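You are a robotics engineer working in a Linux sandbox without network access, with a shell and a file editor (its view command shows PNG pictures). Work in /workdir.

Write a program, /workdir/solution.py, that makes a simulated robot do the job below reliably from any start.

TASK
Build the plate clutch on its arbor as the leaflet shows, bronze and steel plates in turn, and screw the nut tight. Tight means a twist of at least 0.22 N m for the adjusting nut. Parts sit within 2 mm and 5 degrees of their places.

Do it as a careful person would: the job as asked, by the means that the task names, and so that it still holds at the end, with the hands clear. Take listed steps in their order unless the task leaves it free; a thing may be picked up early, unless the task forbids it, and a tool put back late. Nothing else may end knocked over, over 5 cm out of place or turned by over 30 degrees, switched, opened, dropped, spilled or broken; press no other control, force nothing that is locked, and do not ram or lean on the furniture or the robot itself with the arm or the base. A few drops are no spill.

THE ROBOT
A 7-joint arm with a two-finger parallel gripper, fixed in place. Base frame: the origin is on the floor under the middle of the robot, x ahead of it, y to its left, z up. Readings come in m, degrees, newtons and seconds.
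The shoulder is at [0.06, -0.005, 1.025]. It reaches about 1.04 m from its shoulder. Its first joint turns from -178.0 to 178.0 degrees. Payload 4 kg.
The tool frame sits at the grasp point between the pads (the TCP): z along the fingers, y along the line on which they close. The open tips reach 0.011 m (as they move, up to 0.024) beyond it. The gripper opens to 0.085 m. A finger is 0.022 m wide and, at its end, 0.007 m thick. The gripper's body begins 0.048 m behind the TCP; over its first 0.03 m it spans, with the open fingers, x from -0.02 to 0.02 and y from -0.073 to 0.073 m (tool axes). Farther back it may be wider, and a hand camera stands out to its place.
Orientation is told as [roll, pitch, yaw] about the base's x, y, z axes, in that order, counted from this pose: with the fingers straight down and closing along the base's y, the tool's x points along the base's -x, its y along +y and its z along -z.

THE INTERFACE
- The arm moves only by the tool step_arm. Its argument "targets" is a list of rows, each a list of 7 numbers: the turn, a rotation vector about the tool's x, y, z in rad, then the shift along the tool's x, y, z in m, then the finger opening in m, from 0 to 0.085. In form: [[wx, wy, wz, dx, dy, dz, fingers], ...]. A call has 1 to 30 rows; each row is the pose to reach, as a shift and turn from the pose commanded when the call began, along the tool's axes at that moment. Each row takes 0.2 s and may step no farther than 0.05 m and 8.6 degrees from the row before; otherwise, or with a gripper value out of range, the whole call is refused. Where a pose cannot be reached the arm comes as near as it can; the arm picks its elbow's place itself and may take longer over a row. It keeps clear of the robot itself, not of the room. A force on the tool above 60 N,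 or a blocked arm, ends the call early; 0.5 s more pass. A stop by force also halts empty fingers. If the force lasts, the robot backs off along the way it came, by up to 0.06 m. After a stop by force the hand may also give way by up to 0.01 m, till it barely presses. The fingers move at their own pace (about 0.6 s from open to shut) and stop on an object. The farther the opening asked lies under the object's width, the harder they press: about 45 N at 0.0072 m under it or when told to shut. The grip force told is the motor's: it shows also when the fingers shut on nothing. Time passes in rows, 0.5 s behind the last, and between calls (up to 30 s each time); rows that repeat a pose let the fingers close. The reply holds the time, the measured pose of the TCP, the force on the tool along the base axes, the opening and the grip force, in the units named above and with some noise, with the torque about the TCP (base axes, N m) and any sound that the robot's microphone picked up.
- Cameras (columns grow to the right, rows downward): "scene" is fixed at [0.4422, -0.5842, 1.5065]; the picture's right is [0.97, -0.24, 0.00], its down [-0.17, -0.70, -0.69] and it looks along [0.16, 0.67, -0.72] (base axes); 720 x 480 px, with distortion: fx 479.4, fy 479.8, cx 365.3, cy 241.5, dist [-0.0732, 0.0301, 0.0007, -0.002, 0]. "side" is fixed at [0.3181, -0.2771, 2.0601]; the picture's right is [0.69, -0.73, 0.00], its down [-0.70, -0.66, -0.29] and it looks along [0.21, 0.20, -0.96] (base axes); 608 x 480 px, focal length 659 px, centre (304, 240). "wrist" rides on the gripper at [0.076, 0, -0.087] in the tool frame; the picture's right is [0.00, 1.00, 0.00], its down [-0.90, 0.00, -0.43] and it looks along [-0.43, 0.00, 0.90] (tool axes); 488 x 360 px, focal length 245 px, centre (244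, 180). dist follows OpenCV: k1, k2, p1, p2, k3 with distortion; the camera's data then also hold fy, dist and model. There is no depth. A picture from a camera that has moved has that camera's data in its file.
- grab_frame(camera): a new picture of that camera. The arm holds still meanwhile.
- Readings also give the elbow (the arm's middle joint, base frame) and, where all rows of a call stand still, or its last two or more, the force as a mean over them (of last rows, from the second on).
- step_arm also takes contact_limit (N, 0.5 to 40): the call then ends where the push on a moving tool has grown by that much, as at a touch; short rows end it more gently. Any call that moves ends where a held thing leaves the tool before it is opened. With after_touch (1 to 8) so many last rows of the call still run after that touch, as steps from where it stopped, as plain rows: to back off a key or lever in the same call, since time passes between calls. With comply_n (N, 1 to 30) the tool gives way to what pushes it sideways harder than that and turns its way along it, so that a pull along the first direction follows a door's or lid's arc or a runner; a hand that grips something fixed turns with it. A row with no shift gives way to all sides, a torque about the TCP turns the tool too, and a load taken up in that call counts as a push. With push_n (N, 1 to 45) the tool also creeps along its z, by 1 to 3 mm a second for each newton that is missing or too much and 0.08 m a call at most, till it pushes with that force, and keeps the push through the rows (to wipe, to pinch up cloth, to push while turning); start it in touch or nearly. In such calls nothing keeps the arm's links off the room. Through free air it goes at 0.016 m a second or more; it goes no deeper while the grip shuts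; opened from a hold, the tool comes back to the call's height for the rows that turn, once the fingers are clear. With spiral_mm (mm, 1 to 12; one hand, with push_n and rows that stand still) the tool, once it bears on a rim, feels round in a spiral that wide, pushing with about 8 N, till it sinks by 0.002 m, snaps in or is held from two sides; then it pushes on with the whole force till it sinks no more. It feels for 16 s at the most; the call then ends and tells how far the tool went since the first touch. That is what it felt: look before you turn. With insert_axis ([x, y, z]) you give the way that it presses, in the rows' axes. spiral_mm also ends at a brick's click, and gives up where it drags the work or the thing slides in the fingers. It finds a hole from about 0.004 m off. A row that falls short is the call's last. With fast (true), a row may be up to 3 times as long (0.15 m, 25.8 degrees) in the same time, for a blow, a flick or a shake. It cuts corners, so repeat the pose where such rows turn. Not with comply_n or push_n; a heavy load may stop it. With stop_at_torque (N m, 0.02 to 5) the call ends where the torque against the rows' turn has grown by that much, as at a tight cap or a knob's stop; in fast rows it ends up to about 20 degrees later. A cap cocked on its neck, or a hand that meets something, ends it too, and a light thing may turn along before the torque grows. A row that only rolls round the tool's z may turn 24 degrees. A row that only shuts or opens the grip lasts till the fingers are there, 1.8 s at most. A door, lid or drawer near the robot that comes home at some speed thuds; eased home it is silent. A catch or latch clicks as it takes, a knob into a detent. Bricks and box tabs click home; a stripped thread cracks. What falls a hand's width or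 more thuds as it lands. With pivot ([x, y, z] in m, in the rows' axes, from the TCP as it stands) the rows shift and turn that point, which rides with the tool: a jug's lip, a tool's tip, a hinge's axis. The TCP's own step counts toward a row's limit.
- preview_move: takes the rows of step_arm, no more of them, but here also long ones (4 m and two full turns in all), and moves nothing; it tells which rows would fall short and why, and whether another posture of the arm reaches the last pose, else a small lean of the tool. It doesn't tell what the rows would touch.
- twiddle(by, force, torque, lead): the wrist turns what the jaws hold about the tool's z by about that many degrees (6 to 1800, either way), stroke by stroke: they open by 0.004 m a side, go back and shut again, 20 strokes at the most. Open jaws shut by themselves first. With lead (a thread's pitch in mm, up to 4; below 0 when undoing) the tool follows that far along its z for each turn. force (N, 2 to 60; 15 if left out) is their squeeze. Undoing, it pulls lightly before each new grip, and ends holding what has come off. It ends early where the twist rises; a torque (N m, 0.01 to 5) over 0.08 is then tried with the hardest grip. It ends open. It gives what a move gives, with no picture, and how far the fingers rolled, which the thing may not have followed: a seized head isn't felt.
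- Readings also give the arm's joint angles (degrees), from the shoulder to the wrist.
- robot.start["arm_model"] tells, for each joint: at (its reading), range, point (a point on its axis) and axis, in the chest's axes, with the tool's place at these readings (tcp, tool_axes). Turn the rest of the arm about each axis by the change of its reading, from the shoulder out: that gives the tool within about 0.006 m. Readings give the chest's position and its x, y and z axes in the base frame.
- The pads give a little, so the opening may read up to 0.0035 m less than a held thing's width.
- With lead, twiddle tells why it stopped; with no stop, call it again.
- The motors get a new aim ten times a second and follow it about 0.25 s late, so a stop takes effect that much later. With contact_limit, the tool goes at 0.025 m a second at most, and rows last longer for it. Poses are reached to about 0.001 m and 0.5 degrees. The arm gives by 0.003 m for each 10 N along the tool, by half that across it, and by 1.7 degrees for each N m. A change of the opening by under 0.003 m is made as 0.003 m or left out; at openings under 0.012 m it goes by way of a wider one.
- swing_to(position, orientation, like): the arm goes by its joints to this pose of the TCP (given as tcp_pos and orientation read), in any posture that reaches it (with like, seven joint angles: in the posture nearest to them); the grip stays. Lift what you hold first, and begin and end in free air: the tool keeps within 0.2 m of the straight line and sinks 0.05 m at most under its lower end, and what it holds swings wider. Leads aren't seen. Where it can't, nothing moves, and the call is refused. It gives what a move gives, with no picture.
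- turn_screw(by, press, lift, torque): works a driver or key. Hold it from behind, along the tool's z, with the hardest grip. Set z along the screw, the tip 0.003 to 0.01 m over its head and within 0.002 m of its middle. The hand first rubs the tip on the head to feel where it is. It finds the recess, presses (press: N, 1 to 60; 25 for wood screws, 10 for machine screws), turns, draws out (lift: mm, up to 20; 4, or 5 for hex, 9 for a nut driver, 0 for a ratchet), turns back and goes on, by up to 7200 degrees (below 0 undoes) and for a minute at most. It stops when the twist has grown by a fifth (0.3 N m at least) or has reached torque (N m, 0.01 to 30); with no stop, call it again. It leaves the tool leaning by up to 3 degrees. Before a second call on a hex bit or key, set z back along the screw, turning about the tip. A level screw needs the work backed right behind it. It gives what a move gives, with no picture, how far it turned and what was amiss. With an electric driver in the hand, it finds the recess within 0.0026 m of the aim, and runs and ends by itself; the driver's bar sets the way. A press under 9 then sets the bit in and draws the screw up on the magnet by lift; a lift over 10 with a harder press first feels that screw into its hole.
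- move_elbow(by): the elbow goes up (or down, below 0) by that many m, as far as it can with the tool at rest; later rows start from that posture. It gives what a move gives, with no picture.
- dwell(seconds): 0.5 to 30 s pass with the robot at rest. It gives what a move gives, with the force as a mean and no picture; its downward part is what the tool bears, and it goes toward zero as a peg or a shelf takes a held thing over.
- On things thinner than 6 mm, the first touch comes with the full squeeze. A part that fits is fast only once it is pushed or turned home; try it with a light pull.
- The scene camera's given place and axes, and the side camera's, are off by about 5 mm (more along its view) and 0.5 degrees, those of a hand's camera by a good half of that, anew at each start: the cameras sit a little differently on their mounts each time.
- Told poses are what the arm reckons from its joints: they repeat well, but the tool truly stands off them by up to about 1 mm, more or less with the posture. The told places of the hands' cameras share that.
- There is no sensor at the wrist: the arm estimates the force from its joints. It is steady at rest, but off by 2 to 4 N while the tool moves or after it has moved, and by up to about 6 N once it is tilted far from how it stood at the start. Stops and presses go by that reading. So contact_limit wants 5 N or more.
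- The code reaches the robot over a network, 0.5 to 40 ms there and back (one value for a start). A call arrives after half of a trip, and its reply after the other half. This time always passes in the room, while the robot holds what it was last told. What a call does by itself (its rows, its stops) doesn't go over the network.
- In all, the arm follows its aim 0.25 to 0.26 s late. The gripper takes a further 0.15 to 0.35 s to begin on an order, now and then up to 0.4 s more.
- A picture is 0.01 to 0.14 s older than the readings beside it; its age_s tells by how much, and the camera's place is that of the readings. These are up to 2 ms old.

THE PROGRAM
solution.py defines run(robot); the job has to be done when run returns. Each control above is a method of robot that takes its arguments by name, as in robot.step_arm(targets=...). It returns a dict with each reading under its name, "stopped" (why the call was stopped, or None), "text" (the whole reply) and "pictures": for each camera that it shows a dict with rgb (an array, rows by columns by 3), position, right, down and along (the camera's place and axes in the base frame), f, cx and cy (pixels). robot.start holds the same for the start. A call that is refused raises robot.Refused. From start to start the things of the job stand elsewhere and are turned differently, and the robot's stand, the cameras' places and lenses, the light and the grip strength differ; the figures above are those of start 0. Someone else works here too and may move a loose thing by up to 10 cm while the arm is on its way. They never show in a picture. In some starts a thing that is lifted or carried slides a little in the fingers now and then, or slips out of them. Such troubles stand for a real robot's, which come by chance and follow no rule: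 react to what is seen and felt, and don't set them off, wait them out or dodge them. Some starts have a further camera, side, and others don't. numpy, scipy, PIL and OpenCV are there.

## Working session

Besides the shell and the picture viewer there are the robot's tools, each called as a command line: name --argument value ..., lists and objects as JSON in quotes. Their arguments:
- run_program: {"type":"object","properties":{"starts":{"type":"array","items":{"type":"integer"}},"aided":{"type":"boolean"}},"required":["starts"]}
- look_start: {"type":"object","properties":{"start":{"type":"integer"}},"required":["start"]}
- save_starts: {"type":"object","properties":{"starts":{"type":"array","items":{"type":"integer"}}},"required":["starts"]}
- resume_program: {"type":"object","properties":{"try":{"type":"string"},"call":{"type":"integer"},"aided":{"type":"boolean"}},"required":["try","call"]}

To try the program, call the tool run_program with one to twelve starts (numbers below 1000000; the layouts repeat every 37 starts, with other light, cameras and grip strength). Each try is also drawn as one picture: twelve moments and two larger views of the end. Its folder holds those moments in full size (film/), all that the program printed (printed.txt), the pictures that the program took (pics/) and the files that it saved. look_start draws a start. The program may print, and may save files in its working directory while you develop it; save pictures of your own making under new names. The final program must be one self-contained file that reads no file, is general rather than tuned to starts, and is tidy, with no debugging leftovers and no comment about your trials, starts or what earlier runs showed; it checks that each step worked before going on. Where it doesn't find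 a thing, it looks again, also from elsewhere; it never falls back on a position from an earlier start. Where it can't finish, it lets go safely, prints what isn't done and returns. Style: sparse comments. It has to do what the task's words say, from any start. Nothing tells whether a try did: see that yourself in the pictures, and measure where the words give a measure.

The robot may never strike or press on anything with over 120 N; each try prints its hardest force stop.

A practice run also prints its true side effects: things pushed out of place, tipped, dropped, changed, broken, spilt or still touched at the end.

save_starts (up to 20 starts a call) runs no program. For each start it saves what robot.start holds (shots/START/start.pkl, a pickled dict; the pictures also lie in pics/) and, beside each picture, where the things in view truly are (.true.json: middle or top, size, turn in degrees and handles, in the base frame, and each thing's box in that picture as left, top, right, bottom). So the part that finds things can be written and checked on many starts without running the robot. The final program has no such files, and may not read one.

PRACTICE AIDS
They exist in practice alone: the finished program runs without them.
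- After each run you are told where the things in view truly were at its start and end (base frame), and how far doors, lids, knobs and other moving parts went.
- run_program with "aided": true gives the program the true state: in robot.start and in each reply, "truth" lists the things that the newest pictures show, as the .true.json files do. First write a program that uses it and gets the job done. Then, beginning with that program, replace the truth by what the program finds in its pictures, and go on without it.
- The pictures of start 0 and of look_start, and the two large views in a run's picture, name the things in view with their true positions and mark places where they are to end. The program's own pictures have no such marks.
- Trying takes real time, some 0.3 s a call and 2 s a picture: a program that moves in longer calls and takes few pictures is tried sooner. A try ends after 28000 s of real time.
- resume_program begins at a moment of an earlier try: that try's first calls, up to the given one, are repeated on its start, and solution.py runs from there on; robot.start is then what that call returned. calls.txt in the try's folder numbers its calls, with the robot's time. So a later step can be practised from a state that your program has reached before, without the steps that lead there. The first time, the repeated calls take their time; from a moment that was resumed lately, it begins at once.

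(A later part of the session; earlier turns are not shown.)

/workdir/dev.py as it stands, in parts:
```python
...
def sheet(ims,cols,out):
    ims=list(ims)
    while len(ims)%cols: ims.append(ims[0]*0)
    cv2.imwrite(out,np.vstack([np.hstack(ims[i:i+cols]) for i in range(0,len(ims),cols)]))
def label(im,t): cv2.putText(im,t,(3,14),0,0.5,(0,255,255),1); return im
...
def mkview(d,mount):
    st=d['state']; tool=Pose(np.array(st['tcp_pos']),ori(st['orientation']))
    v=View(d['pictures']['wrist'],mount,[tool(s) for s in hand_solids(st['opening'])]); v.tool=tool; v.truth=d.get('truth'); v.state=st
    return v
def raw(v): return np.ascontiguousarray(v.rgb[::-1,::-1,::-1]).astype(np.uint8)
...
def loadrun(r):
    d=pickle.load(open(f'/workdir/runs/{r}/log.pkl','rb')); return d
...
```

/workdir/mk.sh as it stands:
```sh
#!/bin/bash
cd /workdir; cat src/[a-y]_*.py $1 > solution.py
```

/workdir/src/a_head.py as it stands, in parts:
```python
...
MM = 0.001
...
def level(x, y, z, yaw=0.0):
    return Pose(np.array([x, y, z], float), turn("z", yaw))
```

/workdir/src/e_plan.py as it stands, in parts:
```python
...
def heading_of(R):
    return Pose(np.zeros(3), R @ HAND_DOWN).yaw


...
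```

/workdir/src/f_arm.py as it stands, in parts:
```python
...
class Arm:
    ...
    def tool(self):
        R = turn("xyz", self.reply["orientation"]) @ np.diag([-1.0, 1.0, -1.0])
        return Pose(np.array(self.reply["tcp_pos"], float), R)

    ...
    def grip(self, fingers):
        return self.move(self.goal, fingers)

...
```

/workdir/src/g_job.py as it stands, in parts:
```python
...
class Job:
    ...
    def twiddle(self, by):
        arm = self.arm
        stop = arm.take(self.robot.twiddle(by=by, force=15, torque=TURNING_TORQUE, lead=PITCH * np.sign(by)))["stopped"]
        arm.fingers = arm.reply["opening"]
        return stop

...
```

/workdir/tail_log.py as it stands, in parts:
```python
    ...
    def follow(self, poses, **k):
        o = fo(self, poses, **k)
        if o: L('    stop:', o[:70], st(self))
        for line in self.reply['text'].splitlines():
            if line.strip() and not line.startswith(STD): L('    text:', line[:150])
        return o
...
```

run_program --starts '[13,14,15,16,17,18,19,20,21,22]' --aided true

```text
start 13: the program ran to its end; ended at 729 s after 481 calls; force stops 0; side effects: none; picture: runs/025_start13/film.png
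truly, at the start (base frame, m): clutch washer middle [0.538, 0.33, 0.761], turned -90.0 degrees; clutch drum middle [0.503, 0.007, 0.762], turned 150.0 degrees; clutch hub middle [0.633, -0.08, 0.756], turned -98.0 degrees; bronze clutch plate middle [0.63, 0.35, 0.761], turned -90.0 degrees; steel clutch plate middle [0.63, -0.14, 0.761], turned -73.0 degrees; bronze clutch plate middle [0.63, 0.258, 0.761], turned -68.0 degrees; steel clutch plate middle [0.63, -0.225, 0.761], turned -39.0 degrees; bronze clutch plate middle [0.722, 0.35, 0.761], turned -46.0 degrees; steel clutch plate middle [0.72, -0.14, 0.761], turned -5.0 degrees; bronze clutch plate middle [0.722, 0.258, 0.761], turned -24.0 degrees; pressure plate middle [0.78, 0.025, 0.745], turned -48.0 degrees; thrust collar middle [0.72, -0.225, 0.761], turned -90.0 degrees; adjusting nut middle [0.56, -0.094, 0.747], turned 54.0 degrees
truly, at the end (base frame, m): clutch washer middle [0.675, 0.06, 0.764], turned -90.0 degrees; clutch drum middle [0.675, 0.06, 0.788], turned 89.0 degrees; clutch hub middle [0.675, 0.06, 0.794], turned -91.0 degrees; bronze clutch plate middle [0.675, 0.06, 0.788], turned -91.0 degrees; steel clutch plate middle [0.675, 0.06, 0.784], turned -91.0 degrees; bronze clutch plate middle [0.676, 0.06, 0.78], turned -91.0 degrees; steel clutch plate middle [0.675, 0.06, 0.792], turned -32.0 degrees; bronze clutch plate middle [0.675, 0.06, 0.804], turned -92.0 degrees; steel clutch plate middle [0.675, 0.06, 0.8], turned -32.0 degrees; bronze clutch plate middle [0.675, 0.059, 0.796], turned -1.0 degrees; pressure plate middle [0.675, 0.06, 0.811], turned 148.0 degrees; thrust collar middle [0.675, 0.06, 0.818], turned -91.0 degrees; adjusting nut middle [0.675, 0.06, 0.828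], turned -68.0 degrees; clutch leaflet middle [0.946, 0.085, 0.873], turned -84.0 degrees
The clutch is built and its nut is tight.

start 14: the program ran to its end; ended at 708 s after 504 calls; force stops 0; side effects: none; picture: runs/025_start14/film.png
truly, at the start (base frame, m): clutch washer middle [0.538, 0.18, 0.761], turned -90.0 degrees; clutch drum middle [0.548, -0.099, 0.762], turned 74.0 degrees; clutch hub middle [0.492, -0.008, 0.756], turned 47.0 degrees; bronze clutch plate middle [0.63, 0.2, 0.761], turned -90.0 degrees; steel clutch plate middle [0.63, -0.29, 0.761], turned -73.0 degrees; bronze clutch plate middle [0.63, 0.108, 0.761], turned -68.0 degrees; steel clutch plate middle [0.63, -0.375, 0.761], turned -39.0 degrees; bronze clutch plate middle [0.722, 0.2, 0.761], turned -46.0 degrees; steel clutch plate middle [0.72, -0.29, 0.761], turned -5.0 degrees; bronze clutch plate middle [0.722, 0.108, 0.761], turned -24.0 degrees; pressure plate middle [0.545, -0.211, 0.745], turned -152.0 degrees; thrust collar middle [0.72, -0.375, 0.761], turned -90.0 degrees; adjusting nut middle [0.558, -0.333, 0.747], turned -68.0 degrees
truly, at the end (base frame, m): clutch washer middle [0.675, -0.09, 0.764], turned -90.0 degrees; clutch drum middle [0.675, -0.09, 0.788], turned 90.0 degrees; clutch hub middle [0.675, -0.09, 0.794], turned 30.0 degrees; bronze clutch plate middle [0.675, -0.091, 0.788], turned -90.0 degrees; steel clutch plate middle [0.675, -0.091, 0.784], turned -90.0 degrees; bronze clutch plate middle [0.675, -0.09, 0.78], turned -90.0 degrees; steel clutch plate middle [0.675, -0.091, 0.792], turned -31.0 degrees; bronze clutch plate middle [0.676, -0.09, 0.804], turned -90.0 degrees; steel clutch plate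 middle [0.675, -0.091, 0.8], turned 30.0 degrees; bronze clutch plate middle [0.675, -0.091, 0.796], turned 0.0 degrees; pressure plate middle [0.675, -0.091, 0.811], turned -150.0 degrees; thrust collar middle [0.674, -0.091, 0.819], turned -90.0 degrees; adjusting nut middle [0.675, -0.09, 0.828], turned -177.0 degrees; clutch leaflet middle [0.947, -0.135, 0.873], turned -85.0 degrees
pressure plate: the fingers missed it
The clutch is built and its nut is tight.

start 15: the program ran to its end; ended at 734 s after 486 calls; force stops 0; side effects: none; picture: runs/025_start15/film.png
truly, at the start (base frame, m): clutch washer middle [0.388, 0.48, 0.761], turned -90.0 degrees; clutch drum middle [0.385, 0.317, 0.762], turned 14.0 degrees; clutch hub middle [0.635, 0.2, 0.756], turned 160.0 degrees; bronze clutch plate middle [0.48, 0.5, 0.761], turned -90.0 degrees; steel clutch plate middle [0.48, 0.01, 0.761], turned -73.0 degrees; bronze clutch plate middle [0.48, 0.408, 0.761], turned -68.0 degrees; steel clutch plate middle [0.48, -0.075, 0.761], turned -39.0 degrees; bronze clutch plate middle [0.572, 0.5, 0.761], turned -46.0 degrees; steel clutch plate middle [0.57, 0.01, 0.761], turned -5.0 degrees; bronze clutch plate middle [0.572, 0.408, 0.761], turned -24.0 degrees; pressure plate middle [0.426, -0.193, 0.745], turned 133.0 degrees; thrust collar middle [0.57, -0.075, 0.761], turned -90.0 degrees; adjusting nut middle [0.702, -0.123, 0.747], turned 101.0 degrees
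truly, at the end (base frame, m): clutch washer middle [0.525, 0.21, 0.764], turned -90.0 degrees; clutch drum middle [0.525, 0.21, 0.788], turned 0.0 degrees; clutch hub middle [0.525, 0.21, 0.794], turned 149.0 degrees; bronze clutch plate middle [0.526, 0.21, 0.788], turned -90.0 degrees; steel clutch plate middle [0.525, 0.21, 0.784], turned -91.0 degrees; bronze clutch plate middle [0.526, 0.21, 0.78], turned -90.0 degrees; steel clutch plate middle [0.525, 0.209, 0.792], turned -31.0 degrees; bronze clutch plate middle [0.525, 0.209, 0.804], turned -91.0 degrees; steel clutch plate middle [0.525, 0.209, 0.8], turned -31.0 degrees; bronze clutch plate middle [0.525, 0.21, 0.796], turned 0.0 degrees; pressure plate middle [0.525, 0.21, 0.811], turned -29.0 degrees; thrust collar middle [0.526, 0.209, 0.818], turned -91.0 degrees; adjusting nut middle [0.525, 0.21, 0.828], turned -55.0 degrees; clutch leaflet middle [0.803, 0.187, 0.873], turned -79.0 degrees
The clutch is built and its nut is tight.

start 16: the program ran to its end; ended at 847 s after 461 calls; force stops 0; side effects: none; picture: runs/025_start16/film.png
truly, at the start (base frame, m): clutch washer middle [0.488, 0.33, 0.761], turned -90.0 degrees; clutch drum middle [0.518, -0.057, 0.762], turned -72.0 degrees; clutch hub middle [0.495, 0.046, 0.756], turned -115.0 degrees; bronze clutch plate middle [0.58, 0.35, 0.761], turned -90.0 degrees; steel clutch plate middle [0.58, -0.14, 0.761], turned -73.0 degrees; bronze clutch plate middle [0.58, 0.258, 0.761], turned -68.0 degrees; steel clutch plate middle [0.58, -0.225, 0.761], turned -39.0 degrees; bronze clutch plate middle [0.672, 0.35, 0.761], turned -46.0 degrees; steel clutch plate middle [0.67, -0.14, 0.761], turned -5.0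 degrees; bronze clutch plate middle [0.672, 0.258, 0.761], turned -24.0 degrees; pressure plate middle [0.768, -0.221, 0.745], turned 176.0 degrees; thrust collar middle [0.67, -0.225, 0.761], turned -90.0 degrees; adjusting nut middle [0.604, -0.276, 0.747], turned 40.0 degrees; gear spacer middle [0.545, -0.45, 0.748], turned -90.0 degrees; flanged bush middle [0.625, -0.42, 0.751], turned -90.0 degrees; flanged bush middle [0.625, -0.475, 0.751], turned -90.0 degrees
truly, at the end (base frame, m): clutch washer middle [0.625, 0.06, 0.764], turned -90.0 degrees; clutch drum middle [0.625, 0.06, 0.788], turned -91.0 degrees; clutch hub middle [0.625, 0.06, 0.794], turned -90.0 degrees; bronze clutch plate middle [0.625, 0.059, 0.788], turned -91.0 degrees; steel clutch plate middle [0.625, 0.06, 0.784], turned -90.0 degrees; bronze clutch plate middle [0.625, 0.06, 0.78], turned -91.0 degrees; steel clutch plate middle [0.625, 0.06, 0.792], turned -30.0 degrees; bronze clutch plate middle [0.626, 0.06, 0.804], turned -91.0 degrees; steel clutch plate middle [0.626, 0.06, 0.8], turned -31.0 degrees; bronze clutch plate middle [0.625, 0.06, 0.796], turned -91.0 degrees; pressure plate middle [0.625, 0.06, 0.811], turned 149.0 degrees; thrust collar middle [0.625, 0.059, 0.818], turned -91.0 degrees; adjusting nut middle [0.625, 0.06, 0.828], turned -176.0 degrees; clutch leaflet middle [0.905, 0.145, 0.873], turned -75.0 degrees
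The clutch is built and its nut is tight.

start 17: the program ran to its end; ended at 708 s after 488 calls; force stops 0; side effects: none; picture: runs/025_start17/film.png
truly, at the start (base frame, m): clutch washer middle [0.538, 0.18, 0.761], turned -90.0 degrees; clutch drum middle [0.563, -0.05, 0.762], turned 17.0 degrees; clutch hub middle [0.551, -0.275, 0.756], turned 156.0 degrees; bronze clutch plate middle [0.63, 0.2, 0.761], turned -90.0 degrees; steel clutch plate middle [0.63, -0.29, 0.761], turned -73.0 degrees; bronze clutch plate middle [0.63, 0.108, 0.761], turned -68.0 degrees; steel clutch plate middle [0.63, -0.375, 0.761], turned -39.0 degrees; bronze clutch plate middle [0.722, 0.2, 0.761], turned -46.0 degrees; steel clutch plate middle [0.72, -0.29, 0.761], turned -5.0 degrees; bronze clutch plate middle [0.722, 0.108, 0.761], turned -24.0 degrees; pressure plate middle [0.79, -0.459, 0.745], turned 172.0 degrees; thrust collar middle [0.72, -0.375, 0.761], turned -90.0 degrees; adjusting nut middle [0.69, -0.001, 0.747], turned 29.0 degrees
truly, at the end (base frame, m): clutch washer middle [0.675, -0.09, 0.764], turned -90.0 degrees; clutch drum middle [0.675, -0.09, 0.788], turned 0.0 degrees; clutch hub middle [0.675, -0.09, 0.794], turned 150.0 degrees; bronze clutch plate middle [0.675, -0.089, 0.788], turned -90.0 degrees; steel clutch plate middle [0.675, -0.09, 0.784], turned -90.0 degrees; bronze clutch plate middle [0.675, -0.089, 0.78], turned -90.0 degrees; steel clutch plate middle [0.675, -0.09, 0.792], turned -30.0 degrees; bronze clutch plate middle [0.675, -0.089, 0.804], turned -90.0 degrees; steel clutch plate middle [0.675, -0.09, 0.8], turned 30.0 degrees; bronze clutch plate middle [0.675, -0.09, 0.796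], turned 0.0 degrees; pressure plate middle [0.675, -0.09, 0.811], turned -151.0 degrees; thrust collar middle [0.675, -0.089, 0.818], turned -91.0 degrees; adjusting nut middle [0.675, -0.09, 0.828], turned -132.0 degrees; clutch leaflet middle [0.977, -0.149, 0.873], turned -88.0 degrees
The clutch is built and its nut is tight.

start 18: the program ran to its end; ended at 691 s after 475 calls; force stops 0; side effects: none; picture: runs/025_start18/film.png
truly, at the start (base frame, m): clutch washer middle [0.438, 0.43, 0.761], turned -90.0 degrees; clutch drum middle [0.587, 0.242, 0.762], turned 4.0 degrees; clutch hub middle [0.447, 0.156, 0.756], turned 119.0 degrees; bronze clutch plate middle [0.53, 0.45, 0.761], turned -90.0 degrees; steel clutch plate middle [0.53, -0.04, 0.761], turned -73.0 degrees; bronze clutch plate middle [0.53, 0.358, 0.761], turned -68.0 degrees; steel clutch plate middle [0.53, -0.125, 0.761], turned -39.0 degrees; bronze clutch plate middle [0.622, 0.45, 0.761], turned -46.0 degrees; steel clutch plate middle [0.62, -0.04, 0.761], turned -5.0 degrees; bronze clutch plate middle [0.622, 0.358, 0.761], turned -24.0 degrees; pressure plate middle [0.619, 0.084, 0.745], turned -28.0 degrees; thrust collar middle [0.62, -0.125, 0.761], turned -90.0 degrees; adjusting nut middle [0.682, -0.203, 0.747], turned -172.0 degrees
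truly, at the end (base frame, m): clutch washer middle [0.575, 0.16, 0.764], turned -91.0 degrees; clutch drum middle [0.575, 0.16, 0.788], turned -91.0 degrees; clutch hub middle [0.575, 0.16, 0.794], turned 90.0 degrees; bronze clutch plate middle [0.576, 0.16, 0.788], turned -90.0 degrees; steel clutch plate middle [0.575, 0.16, 0.784], turned -90.0 degrees; bronze clutch plate middle [0.576, 0.16, 0.78], turned -91.0 degrees; steel clutch plate middle [0.575, 0.16, 0.792], turned -30.0 degrees; bronze clutch plate middle [0.575, 0.16, 0.804], turned -90.0 degrees; steel clutch plate middle [0.575, 0.16, 0.8], turned -31.0 degrees; bronze clutch plate middle [0.576, 0.16, 0.796], turned -1.0 degrees; pressure plate middle [0.575, 0.16, 0.811], turned 30.0 degrees; thrust collar middle [0.575, 0.159, 0.818], turned -90.0 degrees; adjusting nut middle [0.575, 0.16, 0.828], turned 139.0 degrees; clutch leaflet middle [0.851, 0.222, 0.873], turned -96.0 degrees
The clutch is built and its nut is tight.

start 19: the program ran to its end; ended at 701 s after 473 calls; force stops 0; side effects: none; picture: runs/025_start19/film.png
truly, at the start (base frame, m): clutch washer middle [0.438, 0.18, 0.761], turned -90.0 degrees; clutch drum middle [0.67, -0.106, 0.762], turned 32.0 degrees; clutch hub middle [0.384, -0.232, 0.756], turned -98.0 degrees; bronze clutch plate middle [0.53, 0.2, 0.761], turned -90.0 degrees; steel clutch plate middle [0.53, -0.29, 0.761], turned -73.0 degrees; bronze clutch plate middle [0.53, 0.108, 0.761], turned -68.0 degrees; steel clutch plate middle [0.53, -0.375, 0.761], turned -39.0 degrees; bronze clutch plate middle [0.622, 0.2, 0.761], turned -46.0 degrees; steel clutch plate middle [0.62, -0.29, 0.761], turned -5.0 degrees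; bronze clutch plate middle [0.622, 0.108, 0.761], turned -24.0 degrees; pressure plate middle [0.418, -0.453, 0.745], turned 95.0 degrees; thrust collar middle [0.62, -0.375, 0.761], turned -90.0 degrees; adjusting nut middle [0.548, -0.172, 0.747], turned -87.0 degrees
truly, at the end (base frame, m): clutch washer middle [0.575, -0.09, 0.764], turned -90.0 degrees; clutch drum middle [0.575, -0.09, 0.788], turned 0.0 degrees; clutch hub middle [0.575, -0.09, 0.794], turned -91.0 degrees; bronze clutch plate middle [0.575, -0.091, 0.788], turned -90.0 degrees; steel clutch plate middle [0.575, -0.09, 0.784], turned -91.0 degrees; bronze clutch plate middle [0.576, -0.089, 0.78], turned -90.0 degrees; steel clutch plate middle [0.575, -0.09, 0.792], turned -31.0 degrees; bronze clutch plate middle [0.575, -0.09, 0.804], turned -91.0 degrees; steel clutch plate middle [0.575, -0.09, 0.8], turned 29.0 degrees; bronze clutch plate middle [0.575, -0.09, 0.796], turned -1.0 degrees; pressure plate middle [0.575, -0.09, 0.811], turned -91.0 degrees; thrust collar middle [0.575, -0.089, 0.818], turned -61.0 degrees; adjusting nut middle [0.575, -0.09, 0.828], turned 102.0 degrees; clutch leaflet middle [0.851, -0.158, 0.873], turned -98.0 degrees
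The clutch is built and its nut is tight.

start 20: the program ran to its end; ended at 724 s after 515 calls; force stops 0; side effects: none; picture: runs/025_start20/film.png
truly, at the start (base frame, m): clutch washer middle [0.538, 0.18, 0.761], turned -90.0 degrees; clutch drum middle [0.732, -0.008, 0.762], turned -9.0 degrees; clutch hub middle [0.535, 0.018, 0.756], turned -25.0 degrees; bronze clutch plate middle [0.63, 0.2, 0.761], turned -90.0 degrees; steel clutch plate middle [0.63, -0.29, 0.761], turned -73.0 degrees; bronze clutch plate middle [0.63, 0.108, 0.761], turned -68.0 degrees; steel clutch plate middle [0.63, -0.375, 0.761], turned -39.0 degrees; bronze clutch plate middle [0.722, 0.2, 0.761], turned -46.0 degrees; steel clutch plate middle [0.72, -0.29, 0.761], turned -5.0 degrees; bronze clutch plate middle [0.722, 0.108, 0.761], turned -24.0 degrees; pressure plate middle [0.557, -0.114, 0.745], turned -108.0 degrees; thrust collar middle [0.72, -0.375, 0.761], turned -90.0 degrees; adjusting nut middle [0.619, -0.204, 0.747], turned 146.0 degrees
truly, at the end (base frame, m): clutch washer middle [0.675, -0.09, 0.764], turned -90.0 degrees; clutch drum middle [0.675, -0.09, 0.788], turned 0.0 degrees; clutch hub middle [0.675, -0.09, 0.794], turned -31.0 degrees; bronze clutch plate middle [0.675, -0.09, 0.788], turned -90.0 degrees; steel clutch plate middle [0.675, -0.09, 0.784], turned -91.0 degrees; bronze clutch plate middle [0.675, -0.09, 0.78], turned -90.0 degrees; steel clutch plate middle [0.675, -0.091, 0.792], turned -31.0 degrees; bronze clutch plate middle [0.675, -0.09, 0.804], turned 0.0 degrees; steel clutch plate middle [0.675, -0.09, 0.8], turned 28.0 degrees; bronze clutch plate middle [0.675, -0.091, 0.796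], turned -1.0 degrees; pressure plate middle [0.675, -0.09, 0.811], turned -90.0 degrees; thrust collar middle [0.675, -0.09, 0.818], turned -90.0 degrees; adjusting nut middle [0.675, -0.09, 0.828], turned 25.0 degrees; clutch leaflet middle [0.955, -0.094, 0.873], turned -89.0 degrees
bronze plate: it slipped out of the fingers
The clutch is built and its nut is tight.

start 21: the program ran to its end; ended at 699 s after 509 calls; force stops 0; side effects: none; picture: runs/025_start21/film.png
truly, at the start (base frame, m): clutch washer middle [0.488, 0.18, 0.761], turned -90.0 degrees; clutch drum middle [0.454, 0.02, 0.762], turned 151.0 degrees; clutch hub middle [0.519, -0.153, 0.756], turned -80.0 degrees; bronze clutch plate middle [0.58, 0.2, 0.761], turned -90.0 degrees; steel clutch plate middle [0.58, -0.29, 0.761], turned -73.0 degrees; bronze clutch plate middle [0.58, 0.108, 0.761], turned -68.0 degrees; steel clutch plate middle [0.58, -0.375, 0.761], turned -39.0 degrees; bronze clutch plate middle [0.672, 0.2, 0.761], turned -46.0 degrees; steel clutch plate middle [0.67, -0.29, 0.761], turned -5.0 degrees; bronze clutch plate middle [0.672, 0.108, 0.761], turned -24.0 degrees; pressure plate middle [0.634, -0.459, 0.745], turned -113.0 degrees; thrust collar middle [0.67, -0.375, 0.761], turned -90.0 degrees; adjusting nut middle [0.449, -0.185, 0.747], turned 102.0 degrees; gear spacer middle [0.545, -0.6, 0.748], turned -90.0 degrees
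truly, at the end (base frame, m): clutch washer middle [0.625, -0.09, 0.764], turned -91.0 degrees; clutch drum middle [0.625, -0.09, 0.788], turned 180.0 degrees; clutch hub middle [0.625, -0.09, 0.794], turned -90.0 degrees; bronze clutch plate middle [0.625, -0.09, 0.788], turned -91.0 degrees; steel clutch plate middle [0.625, -0.09, 0.784], turned -90.0 degrees; bronze clutch plate middle [0.626, -0.09, 0.78], turned -90.0 degrees; steel clutch plate middle [0.625, -0.09, 0.792], turned -29.0 degrees; bronze clutch plate middle [0.625, -0.09, 0.804], turned -91.0 degrees; steel clutch plate middle [0.625, -0.09, 0.8], turned 29.0 degrees; bronze clutch plate middle [0.626, -0.089, 0.796], turned 0.0 degrees; pressure plate middle [0.625, -0.09, 0.811], turned -29.0 degrees; thrust collar middle [0.625, -0.091, 0.818], turned -92.0 degrees; adjusting nut middle [0.625, -0.09, 0.828], turned -13.0 degrees; clutch leaflet middle [0.87, -0.107, 0.873], turned -94.0 degrees
The clutch is built and its nut is tight.

start 22: the program ran to its end; ended at 527 s after 440 calls; force stops 0; side effects: none; picture: runs/025_start22/film.png
truly, at the start (base frame, m): clutch washer middle [0.488, 0.28, 0.761], turned -90.0 degrees; clutch drum middle [0.463, 0.193, 0.762], turned -38.0 degrees; clutch hub middle [0.651, -0.065, 0.756], turned -10.0 degrees; bronze clutch plate middle [0.58, 0.3, 0.761], turned -90.0 degrees; steel clutch plate middle [0.58, -0.19, 0.761], turned -73.0 degrees; bronze clutch plate middle [0.58, 0.208, 0.761], turned -68.0 degrees; steel clutch plate middle [0.58, -0.275, 0.761], turned -39.0 degrees; bronze clutch plate middle [0.672, 0.3, 0.761], turned -46.0 degrees; steel clutch plate middle [0.67, -0.19, 0.761],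 turned -5.0 degrees; bronze clutch plate middle [0.672, 0.208, 0.761], turned -24.0 degrees; pressure plate middle [0.735, -0.238, 0.745], turned 173.0 degrees; thrust collar middle [0.67, -0.275, 0.761], turned -90.0 degrees; adjusting nut middle [0.542, -0.117, 0.747], turned -169.0 degrees
truly, at the end (base frame, m): clutch washer middle [0.625, 0.01, 0.764], turned -91.0 degrees; clutch drum middle [0.625, 0.01, 0.788], turned 0.0 degrees; clutch hub middle [0.625, 0.01, 0.794], turned 30.0 degrees; bronze clutch plate middle [0.625, 0.009, 0.788], turned -90.0 degrees; steel clutch plate middle [0.625, 0.009, 0.784], turned -90.0 degrees; bronze clutch plate middle [0.626, 0.01, 0.78], turned -90.0 degrees; steel clutch plate middle [0.625, 0.01, 0.792], turned -31.0 degrees; bronze clutch plate middle [0.625, 0.009, 0.804], turned -90.0 degrees; steel clutch plate middle [0.625, 0.009, 0.8], turned -31.0 degrees; bronze clutch plate middle [0.625, 0.01, 0.796], turned -90.0 degrees; pressure plate middle [0.625, 0.01, 0.811], turned 150.0 degrees; thrust collar middle [0.625, 0.01, 0.819], turned -90.0 degrees; adjusting nut middle [0.625, 0.052, 0.764], turned 2.0 degrees; clutch leaflet middle [0.88, 0.076, 0.873], turned -82.0 degrees
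Stopped: the adjusting nut was not found. Not done: adjusting nut.
```

```bash
cd /workdir; python3 lg.py 025 | cut -c1-220
```

```text
== 025_start13
bronze sink False [0.8, 0.3, -0.8] [-0.1, 0.1, 0.1]
steel  sink False [-0.5, -0.9, -0.1] [-0.0, -0.4, -0.4]
pressu SPIRAL  row 3: it sank and bears again, or is held from two sides 405 p[674.7, 60.8, 830.3] h-86 l11 F[0.3, -1.3, -0.4] o45.2
grip 28.3 twiddle 720.0 710.0 540.0 1.0! press idle 0.01 [-68.0] 80.5/0.34x5/[-68.0] 80.5/0.37x4/[-68.0] 80.5/0.32x5/[-68.0]
== 025_start14
pressu MISHAP in pick the fingers missed it t368 p[545.2, -209.5, 764.2] h-3 l0 F[-0.5, -3.1, 4.2] o0.0
survey 49 0.7396 [675.0, -89.9, 739.6] -0.2 [('thr 5
pressu EXAMINE #50 ( (0.67), [609.8, -215.2, 739.6], 'err [0.8, 0.8, 0.1] yaw 0.2 tilt 0.0/0')
grip 43.0 twiddle 720.0 730.0 424.0! press idle 0.07 [-175.0] 80.6/0.43x5/[-176.0] 80.6/0.32x5/[-176.0] 80.6/0.42x5/[-177.0]
== 025_start15
hub ASIDE [417.0, 216.5, 739.7]
steel  SPIRAL  row 3: it sank and bears again, or is held from two sides 361 p[523.7, 208.9, 820.1] h-2 l1 F[-0.6, 2.3, -0.7] o45.2
adjust ASIDE [417.0, 216.5, 739.7]
grip 21.7 twiddle 720.0 720.0 418.0?418.0 it turns too hard, or the strokes slip, at about 0.28  press idle -0.03 [-22.0] 80.6/0.25x7/[-46.0] 80.4/0.31x6/[-55.0]
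== 025_start16
hub sink False [0.1, 1.6, 0.0] [-0.5, 0.4, 0.1]
steel  grip #37 score 0.84  moved [3.8, -0.1, 0.0] [0.0, 0.1, -0.8] err [0.6, -0.2, -0.3] yaw 0.3 tilt 0.7/0
steel  sink False [0.8, -0.1, -0.4] [0.1, -0.1, 0.0]
grip 31.0 twiddle 720.0 720.0 540.0 416.0 535.0 120.0! press idle -0.03 [-176.0] 80.4/0.25x5/[-176.0] 80.5/0.33x7/[-176.0]
== 025_start17
washer grip #13 score 0.89  moved [-0.1, 0.8, -0.0] [-0.0, -0.1, -0.0] err [0.7, -1.9, -0.2] yaw 0.0 tilt 0.2/2
drum grip #16 score 0.76  moved [0.3, 0.2, -0.0] [-0.0, 0.0, 0.1] err [0.8, -1.7, 0.7] yaw -0.4 tilt 0.3/0
bronze grip #22 score 0.86  moved [0.8, 0.7, -0.0] [-0.1, -0.1, 0.1] err [0.7, -1.6, 0.1] yaw -1.1 tilt 0.3/0
bronze sink False [0.4, 0.9, -0.1] [0.1, 0.1, -0.0]
bronze inspect #23 (0.38, [0.2, 0.8, 0.0], -0.1, 'err [1.1, -1.4, 0.4] yaw -0.1 tilt 0.0/0')
bronze grip #34 score 0.83  moved [0.0, 1.0, 0.0] [0.0, -0.0, -0.1] err [1.0, -1.6, 0.5] yaw -0.2 tilt 0.1/0
pressu ASIDE [567.9, -157.3, 740.4]
thrust grip #47 score 0.62  moved [-0.9, 1.1, -0.0] [-0.0, -0.0, 0.0] err [0.4, -2.0, -0.6] yaw 0.0 tilt 0.0/2
adjust grip #50 score 0.71  moved [0.6, 0.9, -0.0] [-0.0, -0.0, 0.0] err [1.3, -1.7, -0.1] yaw 0.0 tilt 0.3/1
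grip 30.6 twiddle 720.0 730.0 418.0! press idle 0.11 [-123.0] 80.7/0.34x5/[-124.0] 80.5/0.45x4/[-132.0] 80.4/0.39x5/[-132.0]
== 025_start18
bronze sink False [0.6, -0.9, 0.1] [0.2, -0.1, 0.1]
thrust sink False [0.9, -0.5, -0.2] [-0.1, -0.2, 0.2]
adjust ASIDE [466.3, 166.2, 739.6]
grip 25.8 twiddle 720.0 720.0 426.0! press idle 0.02 [157.0] 80.4/0.32x7/[145.0] 80.5/0.34x6/[139.0]
== 025_start19
washer grip #13 score 0.77  moved [-0.4, 0.5, -0.0] [0.0, -0.0, -0.0] err [-2.0, 0.0, -0.9] yaw 0.0 tilt 0.2/1
bronze grip #22 score 0.69  moved [-0.3, -0.1, -0.1] [-0.0, -0.2, 0.2] err [-1.9, -0.3, -1.1] yaw -0.4 tilt 0.5/0
bronze grip #34 score 0.62  moved [-0.3, 0.1, -0.1] [0.1, -0.2, -0.4] err [-2.0, 0.2, -1.3] yaw 0.2 tilt 0.3/1
bronze sink False [-0.5, 0.8, 0.6] [0.2, 0.1, 0.3]
pressu ASIDE [465.7, -83.9, 739.2]
thrust sink False [-0.4, 1.0, -0.2] [0.1, -0.2, 0.4]
grip 35.7 twiddle 720.0 750.0 424.0! press idle -0.03 [109.0] 80.7/0.30x7/[103.0] 80.7/0.27x7/[102.0]
== 025_start20
washer sink False [-0.2, -0.8, -0.4] [-0.0, 0.0, -0.0]
hub SPIRAL  row 3: it sank and bears again, or is held from two sides 140 p[676.0, -90.1, 815.2] h1 l1 F[1.9, -0.1, 1.7] o22.0
steel  sink False [0.9, -0.2, -0.7] [0.0, -0.0, -0.1]
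bronze stop:  row 8: the held thing left the tool 335 p[677.6, -80.9, 857.1] h1 l0 F[1.1, 0.5, 1.0] o2.8
bronze EXAMINE #42 None
bronze inspect #42 None
survey 49 0.7394000000000001 [675.9, -90.0, 739.4] 6
bronze EXAMINE #50 ( (0.78), [687.2, 11.6, 739.4], 'err [1.2, 0.6, -0.6] yaw -0.3 tilt 0.0/180')
grip 42.5 twiddle 720.0 730.0 446.0! press idle 0.02 [26.0] 80.6/0.29x5/[26.0] 80.7/0.26x5/[26.0] 80.4/0.29x6/[26.0] 80.8/0.28x5/[25.0]
== 025_start21
hub grip #19 score 0.49  moved [1.0, 0.5, -0.0] [-0.0, -0.0, 0.2] err [0.9, 0.0, -0.7] yaw 0.2 tilt 0.3/0
steel  sink False [-0.2, 0.8, -0.3] [-0.2, 0.0, -0.1]
grip 33.7 twiddle 720.0 740.0 410.0! press idle 0.14 [-11.0] 81.0/0.39x6/[-12.0] 80.6/0.34x5/[-13.0] 80.9/0.37x6/[-13.0] 80.9/0.41x6/[-13.0] 81.0/0.45x4/[-13.0]
== 025_start22
washer sink False [-0.4, -0.8, -0.2] [0.0, 0.1, -0.0]
bronze grip #28 score 0.63  moved [-0.5, -0.9, -0.0] [0.1, -0.2, -0.6] err [-0.8, 1.3, -1.6] yaw 0.5 tilt 0.5/2
adjust EXAMINE #52 None
adjust inspect #52 None
survey 59 0.7393000000000001 [624.9, 10.3, 739.3]  3
adjust EXAMINE #60 None
survey 67 0.7393000000000001 [624.9, 10.3, 739.3]  1
survey 73 0.7393000000000001 [624.9, 10.3, 739.3]  2
adjust EXAMINE #74 None
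adjust EXAMINE #76 None
grip 34.8 twiddle 190.0?190.0 the grip shut on nothing t455 p[626.0, 25.6, 867.9] h- 0.0?0.0 the grip shut on nothing t459 p[624.5, 9.6, 868.9] h-10  press
sink sd [0.36 0.4  0.43 0.17 0.18 0.17] mean [ 0.07  0.01 -0.14  0.02  0.01 -0.01]
```

```bash
cd /workdir && sed -n '/INSTALL adjusting/,$p' runs/025_start22/log.txt | cut -c1-230; sed -n '/INSTALL adjusting/,/idle/p' runs/025_start16/log.txt | cut -c1-200;  sed -n '/INSTALL adjusting/,/idle/p' runs/025_start21/log.txt | cut -c1-200; awk '$2>430 && $2<470' runs/025_start22/calls.txt | tr '\n' ';'
```

```text
INSTALL adjusting nut
adjusting nut #48 score 0.85 grip 34.8 t426 p[541.6, -116.7, 867.4] h-0 l0 F[-0.5, 0.3, -0.5] o33.9
  grip #49 score 0.68  moved [0.4, -0.1, -0.0] [0.0, -0.0, -0.0] err [0.1, 0.9, -1.0] yaw 0.0 tilt 0.2/0
    sink False [0.2, 0.5, 1.0] [0.0, 0.0, -0.2]
    stop: stopped in row 3: the force on the tool changed by as much as was aske t432 p[624.6, 10.1, 855.3] h-0 l0 F[0.3, 0.8, -3.0] o33.9
  twiddle 190.0 the grip shut on nothing t455 p[626.0, 25.6, 867.9] h-10 l3 F[-0.5, 1.9, 0.5] o11.9
  twiddle 0.0 the grip shut on nothing t459 p[624.5, 9.6, 868.9] h-10 l0 F[0.0, 0.0, 1.4] o0.0
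  EXAMINE #52 None
  inspect #52 None
survey 59 0.7393000000000001 [624.9, 10.3, 739.3] -0.3 [('thr', 0.49), ('adj', 0.49), ('thr', 0.49)]
  EXAMINE #60 None
survey 67 0.7393000000000001 [624.9, 10.3, 739.3] -0.3 [('thr', 0.48)]
survey 73 0.7393000000000001 [624.9, 10.3, 739.3] -0.3 [('adj', 0.47), ('adj', 0.46)]
  EXAMINE #74 None
  EXAMINE #76 None
INSTALL adjusting nut
adjusting nut #48 score 0.88 grip 31.0 t438 p[605.5, -274.7, 868.4] h90 l0 F[2.4, -1.1, -0.5] o33.9
  grip #49 score 0.76  moved [-0.1, -0.1, -0.0] [-0.0, -0.0, 0.0] err [0.4, 0.0, 0.1] yaw 0.0 tilt 0.6/2
    sink False [0.8, 0.4, -0.1] [0.1, -0.1, -0.1]
    stop: stopped in row 4: the force on the tool changed by as much as was aske t447 p[625.6, 60.0, 855.2] h-0 l0 F[1.4, 0.1, 0.3] o33.9
  twiddle 720.0 None t497 p[624.7, 60.5, 852.9] h180 l1 F[0.5, -0.6, 0.1] o50.8
  twiddle 720.0 None t558 p[624.8, 60.3, 850.1] h180 l0 F[0.2, 0.6, 0.2] o50.8
  twiddle 540.0 None t619 p[624.1, 59.6, 849.8] h179 l0 F[1.1, -1.3, 1.1] o51.3
  twiddle 416.0 None t682 p[625.3, 59.8, 849.7] h-58 l1 F[0.5, -0.9, 0.4] o51.3
  twiddle 535.0 None t767 p[625.3, 59.4, 850.5] h-64 l1 F[0.1, -0.4, 0.4] o51.3
  twiddle 120.0 the twist at the wrist rose to the torque asked for t796 p[625.5, 59.9, 850.4] h-9 l0 F[-0.3, -1.8, 0.3] o50.8
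  inspect #50 (0.77, [0.2, -0.4, 0.0], 0.4, 'err [0.5, -0.0, 0.2] yaw 0.0 tilt 0.0/0')
  idle -0.03 [-176.0]
INSTALL adjusting nut
adjusting nut #48 score 0.80 grip 33.7 t423 p[449.0, -184.0, 866.8] h-0 l0 F[-0.5, 1.5, -2.9] o34.0
  grip #49 score 0.70  moved [-0.5, 0.7, 0.0] [0.0, 0.0, 0.0] err [-0.0, 0.8, -0.2] yaw 0.0 tilt 0.2/1
    sink False [1.0, 0.4, -0.1] [-0.2, -0.0, 0.1]
    stop: stopped in row 4: the force on the tool changed by as much as was aske t430 p[625.7, -89.3, 855.1] h0 l1 F[-1.4, 1.0, 0.8] o34.0
  twiddle 720.0 None t480 p[625.4, -89.2, 851.2] h-180 l1 F[-2.2, 0.5, 0.8] o50.8
  twiddle 740.0 None t541 p[624.9, -89.1, 848.9] h160 l0 F[-2.0, 2.2, 0.3] o50.8
  twiddle 410.0 the twist at the wrist rose to the torque asked for t597 p[625.6, -89.7, 847.2] h-74 l1 F[0.0, 1.3, 0.2] o50.0
  inspect #50 (0.75, [0.1, -0.3, 0.0], 0.2, 'err [0.3, 0.3, -0.2] yaw 0.0 tilt 0.0/0')
  idle 0.14 [-11.0]
378 430.1 s step_arm;379 430.8 s step_arm;380 431.9 s step_arm;381 455.0 s twiddle;382 456.6 s step_arm;383 457.3 s step_arm;384 459.4 s twiddle;385 460.5 s step_arm;386 461.9 s step_arm;387 461.9 s grab_frame;388 463.3 s step_arm;389 463.3 s grab_frame;390 464.9 s step_arm;391 464.9 s grab_frame;392 466.4 s step_arm;393 466.4 s grab_frame;394 469.1 s step_arm;395 469.1 s grab_frame;
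```

```bash
cd /workdir && cat > sh.py <<'E'
exec(open('dev.py').read())
d=loadrun(sys.argv[1]); ims=[]
for i in sys.argv[2:]:
    v=mkview(d['pics'][int(i)],d['mount']); ims.append(label(raw(v),i))
sheet(ims,min(3,len(ims)),'v/a.png')
E
python3 sh.py 025_start22 48 49 50 51 52 59
```

```text
(no output)
```

View /workdir/v/a.png

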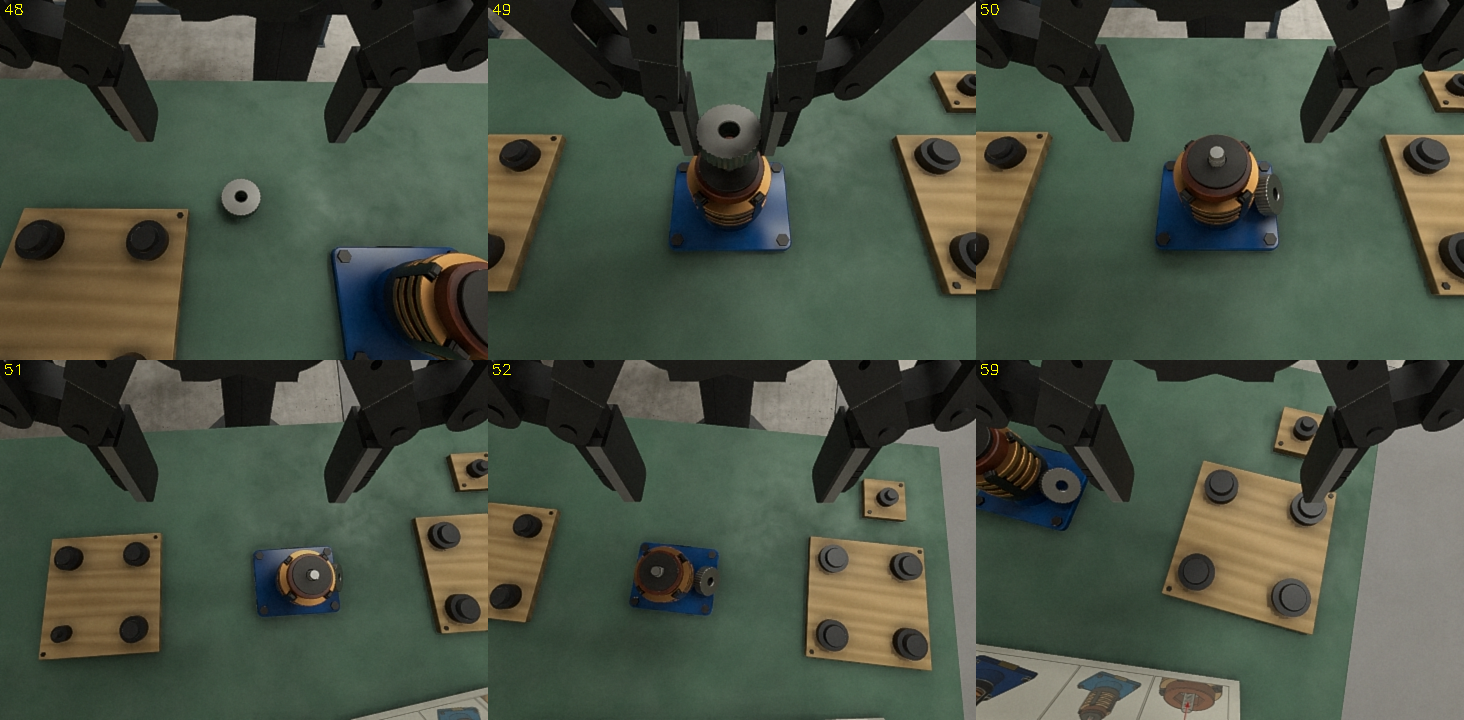

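```bash
cd /workdir && cat > tail_t.py <<'E'

def run(robot):
    def show(tag, r):
        print(tag, r['clock'], np.round(np.array(r['tcp_pos'])*1000,1), r['orientation'], r['ft_force'], r['opening'], r['joint angles'][-1], r['stopped'], [l for l in r['text'].splitlines() if l.startswith(('fingers','strokes','sound','heard','joints allow'))])
    def nut():
        r = robot.grab_frame(camera='wrist'); print('   ', [(t['centre'], t['yaw'], t['tilt']) for t in r['truth'] if t['name']=='adjusting nut'])
    show('start', robot.start); nut()
    for k in range(3):
        r = robot.twiddle(by=180, force=15, torque=.33, lead=1.5); show('tw', r); nut()
        if r['stopped']: print(r['text']); break
E
./mk.sh tail_t.py
```

```text
(no output)
```

resume_program --try "025_start22" --call 380 --aided true

```text
start 22: the program ran to its end; ended at 491 s after 7 calls; force stops 0; side effects: none; picture: runs/026_start22/film.png
truly, at the start (base frame, m): clutch washer middle [0.488, 0.28, 0.761], turned -90.0 degrees; clutch drum middle [0.463, 0.193, 0.762], turned -38.0 degrees; clutch hub middle [0.651, -0.065, 0.756], turned -10.0 degrees; bronze clutch plate middle [0.58, 0.3, 0.761], turned -90.0 degrees; steel clutch plate middle [0.58, -0.19, 0.761], turned -73.0 degrees; bronze clutch plate middle [0.58, 0.208, 0.761], turned -68.0 degrees; steel clutch plate middle [0.58, -0.275, 0.761], turned -39.0 degrees; bronze clutch plate middle [0.672, 0.3, 0.761], turned -46.0 degrees; steel clutch plate middle [0.67, -0.19, 0.761], turned -5.0 degrees; bronze clutch plate middle [0.672, 0.208, 0.761], turned -24.0 degrees; pressure plate middle [0.735, -0.238, 0.745], turned 173.0 degrees; thrust collar middle [0.67, -0.275, 0.761], turned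 -90.0 degrees; adjusting nut middle [0.542, -0.117, 0.747], turned -169.0 degrees
truly, at the end (base frame, m): clutch washer middle [0.625, 0.01, 0.764], turned -91.0 degrees; clutch drum middle [0.625, 0.01, 0.788], turned -1.0 degrees; clutch hub middle [0.625, 0.01, 0.794], turned 30.0 degrees; bronze clutch plate middle [0.626, 0.009, 0.788], turned -90.0 degrees; steel clutch plate middle [0.625, 0.009, 0.784], turned -90.0 degrees; bronze clutch plate middle [0.626, 0.01, 0.78], turned -90.0 degrees; steel clutch plate middle [0.625, 0.01, 0.792], turned -31.0 degrees; bronze clutch plate middle [0.625, 0.009, 0.804], turned -90.0 degrees; steel clutch plate middle [0.625, 0.01, 0.8], turned -31.0 degrees; bronze clutch plate middle [0.625, 0.01, 0.796], turned -90.0 degrees; pressure plate middle [0.625, 0.01, 0.811], turned 150.0 degrees; thrust collar middle [0.625, 0.01, 0.819], turned -90.0 degrees; adjusting nut middle [0.625, 0.01, 0.834], turned 9.0 degrees; clutch leaflet middle [0.88, 0.076, 0.873], turned -82.0 degrees
start 431.9 [624.5   9.9 854.9] [0.1, 0.0, 179.8] [0.3, 0.8, -3.0] 0.0339 -0.6 stopped in row 3: the force on the tool changed by as much as was asked; the commanded pose now lies on the row's line, as far along as the tool got ["joints allow a turn about the tool's z of: [210.0, -210.0]"]
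    [([0.625, 0.01, 0.836], -169.0, 0)]
tw 440.9 [625.   10.8 856.1] [0.3, 0.0, -0.2] [-1.1, -1.6, 2.2] 0.0508 -155.4 None ['fingers rolled: 180.0', 'strokes: 2']
    [([0.625, 0.01, 0.836], 9.0, 0)]
tw 466.1 [624.7   9.7 856.1] [-0.2, -0.1, -0.4] [0.6, -0.3, 1.1] 0.0508 -156.0 None ['fingers rolled: 180.0', 'strokes: 3']
    [([0.625, 0.01, 0.835], -171.0, 0)]
tw 491.3 [624.6   9.8 855.6] [0.1, 0.1, -0.3] [-0.9, 1.2, 0.9] 0.0508 -156.1 None ['fingers rolled: 180.0', 'strokes: 3']
    [([0.625, 0.01, 0.834], 9.0, 0)]
```

```bash
cd /workdir && cat > tail_t.py <<'E'

def run(robot):
    r = robot.twiddle(by=720, force=15, torque=.33, lead=1.5); print(r['text'])
E
./mk.sh tail_t.py
```

```text
(no output)
```

resume_program --try "025_start22" --call 380 --aided true

```text
start 22: the program ran to its end; ended at 455 s after 1 calls; force stops 0; side effects: none; picture: runs/027_start22/film.png
truly, at the start (base frame, m): clutch washer middle [0.488, 0.28, 0.761], turned -90.0 degrees; clutch drum middle [0.463, 0.193, 0.762], turned -38.0 degrees; clutch hub middle [0.651, -0.065, 0.756], turned -10.0 degrees; bronze clutch plate middle [0.58, 0.3, 0.761], turned -90.0 degrees; steel clutch plate middle [0.58, -0.19, 0.761], turned -73.0 degrees; bronze clutch plate middle [0.58, 0.208, 0.761], turned -68.0 degrees; steel clutch plate middle [0.58, -0.275, 0.761], turned -39.0 degrees; bronze clutch plate middle [0.672, 0.3, 0.761], turned -46.0 degrees; steel clutch plate middle [0.67, -0.19, 0.761], turned -5.0 degrees; bronze clutch plate middle [0.672, 0.208, 0.761], turned -24.0 degrees; pressure plate middle [0.735, -0.238, 0.745], turned 173.0 degrees; thrust collar middle [0.67, -0.275, 0.761], turned -90.0 degrees; adjusting nut middle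 [0.542, -0.117, 0.747], turned -169.0 degrees
truly, at the end (base frame, m): clutch drum middle [0.625, 0.01, 0.788], turned -1.0 degrees; bronze clutch plate middle [0.626, 0.009, 0.788], turned -90.0 degrees; bronze clutch plate middle [0.626, 0.01, 0.78], turned -90.0 degrees; bronze clutch plate middle [0.625, 0.009, 0.804], turned -90.0 degrees; bronze clutch plate middle [0.625, 0.01, 0.796], turned -90.0 degrees; pressure plate middle [0.625, 0.01, 0.811], turned 150.0 degrees; thrust collar middle [0.625, 0.01, 0.819], turned -92.0 degrees; adjusting nut middle [0.564, -0.005, 0.747], turned 130.0 degrees; clutch leaflet middle [0.88, 0.076, 0.873], turned -82.0 degrees
clock: 455.0
tcp_pos: [0.623, 0.0102, 0.8576]
orientation: [-0.7, -0.2, 169.4]
ft_force: [-1.2, 0.1, 3.4]
mean force: [-1.19, 0.08, 3.33]
moment: [-0.28, -0.16, 0.12]
opening: 0.0
gripper_force: 26.8
joint angles: [1.9, 44.0, 2.5, 76.6, -2.9, 59.4, -9.1]
elbow: [0.353, 0.0041, 1.327]
chest position: [0.0001, 0.0001, 1.0248]
chest axes: [[1.0, 0.0, 0.0], [0.0, 1.0, 0.0], [0.0, 0.0, 1.0]]
fingers rolled: 190.0
strokes: 2
stopped: the grip shut on nothing
```

```bash
cd /workdir && ls runs/027_start22/film runs/025_start22/film
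```

```text
runs/025_start22/film:
00_0s.png
01_27s.png
02_51s.png
03_79s.png
04_102s.png
05_129s.png
06_164s.png
07_205s.png
08_254s.png
09_332s.png
10_413s.png
11_527s.png

runs/027_start22/film:
00_431s.png
01_431s.png
02_431s.png
03_455s.png
04_455s.png
05_455s.png
06_455s.png
07_455s.png
08_455s.png
09_455s.png
10_455s.png
11_455s.png
```

```bash
cd /workdir && cat > tail_t.py <<'E'

def run(robot):
    arm = Arm(robot); arm.fingers = 0
    def nut(tag):
        r = robot.grab_frame(camera='wrist'); a = arm.reply
        print(tag, np.round(arm.tool.p*1000,1), round(heading_of(arm.tool.R)), round(arm.tool.tilt,1), a['ft_force'], a['moment'], a['opening'], a['stopped'], [(t['centre'], t['yaw'], t['tilt']) for t in r['truth'] if t['name']=='adjusting nut'], [l for l in a['text'].splitlines() if 'sound' in l or 'hear' in l or 'micro' in l])
    def roll(by, lead=1.5):
        n = int(abs(by)/20)+1
        arm.follow([arm.goal @ level(0, 0, lead*MM*by/360*k/n, by*k/n) for k in range(1, n+1)])
    nut('start')
    for k in range(5):
        roll(38); nut('turn')
    arm.grip(.042); nut('open')
    for k in range(6):
        roll(-60, 0); nut('back')
    arm.grip(.031); nut('shut')
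    for k in range(6):
        roll(60); nut('turn')
E
./mk.sh tail_t.py
```

```text
(no output)
```

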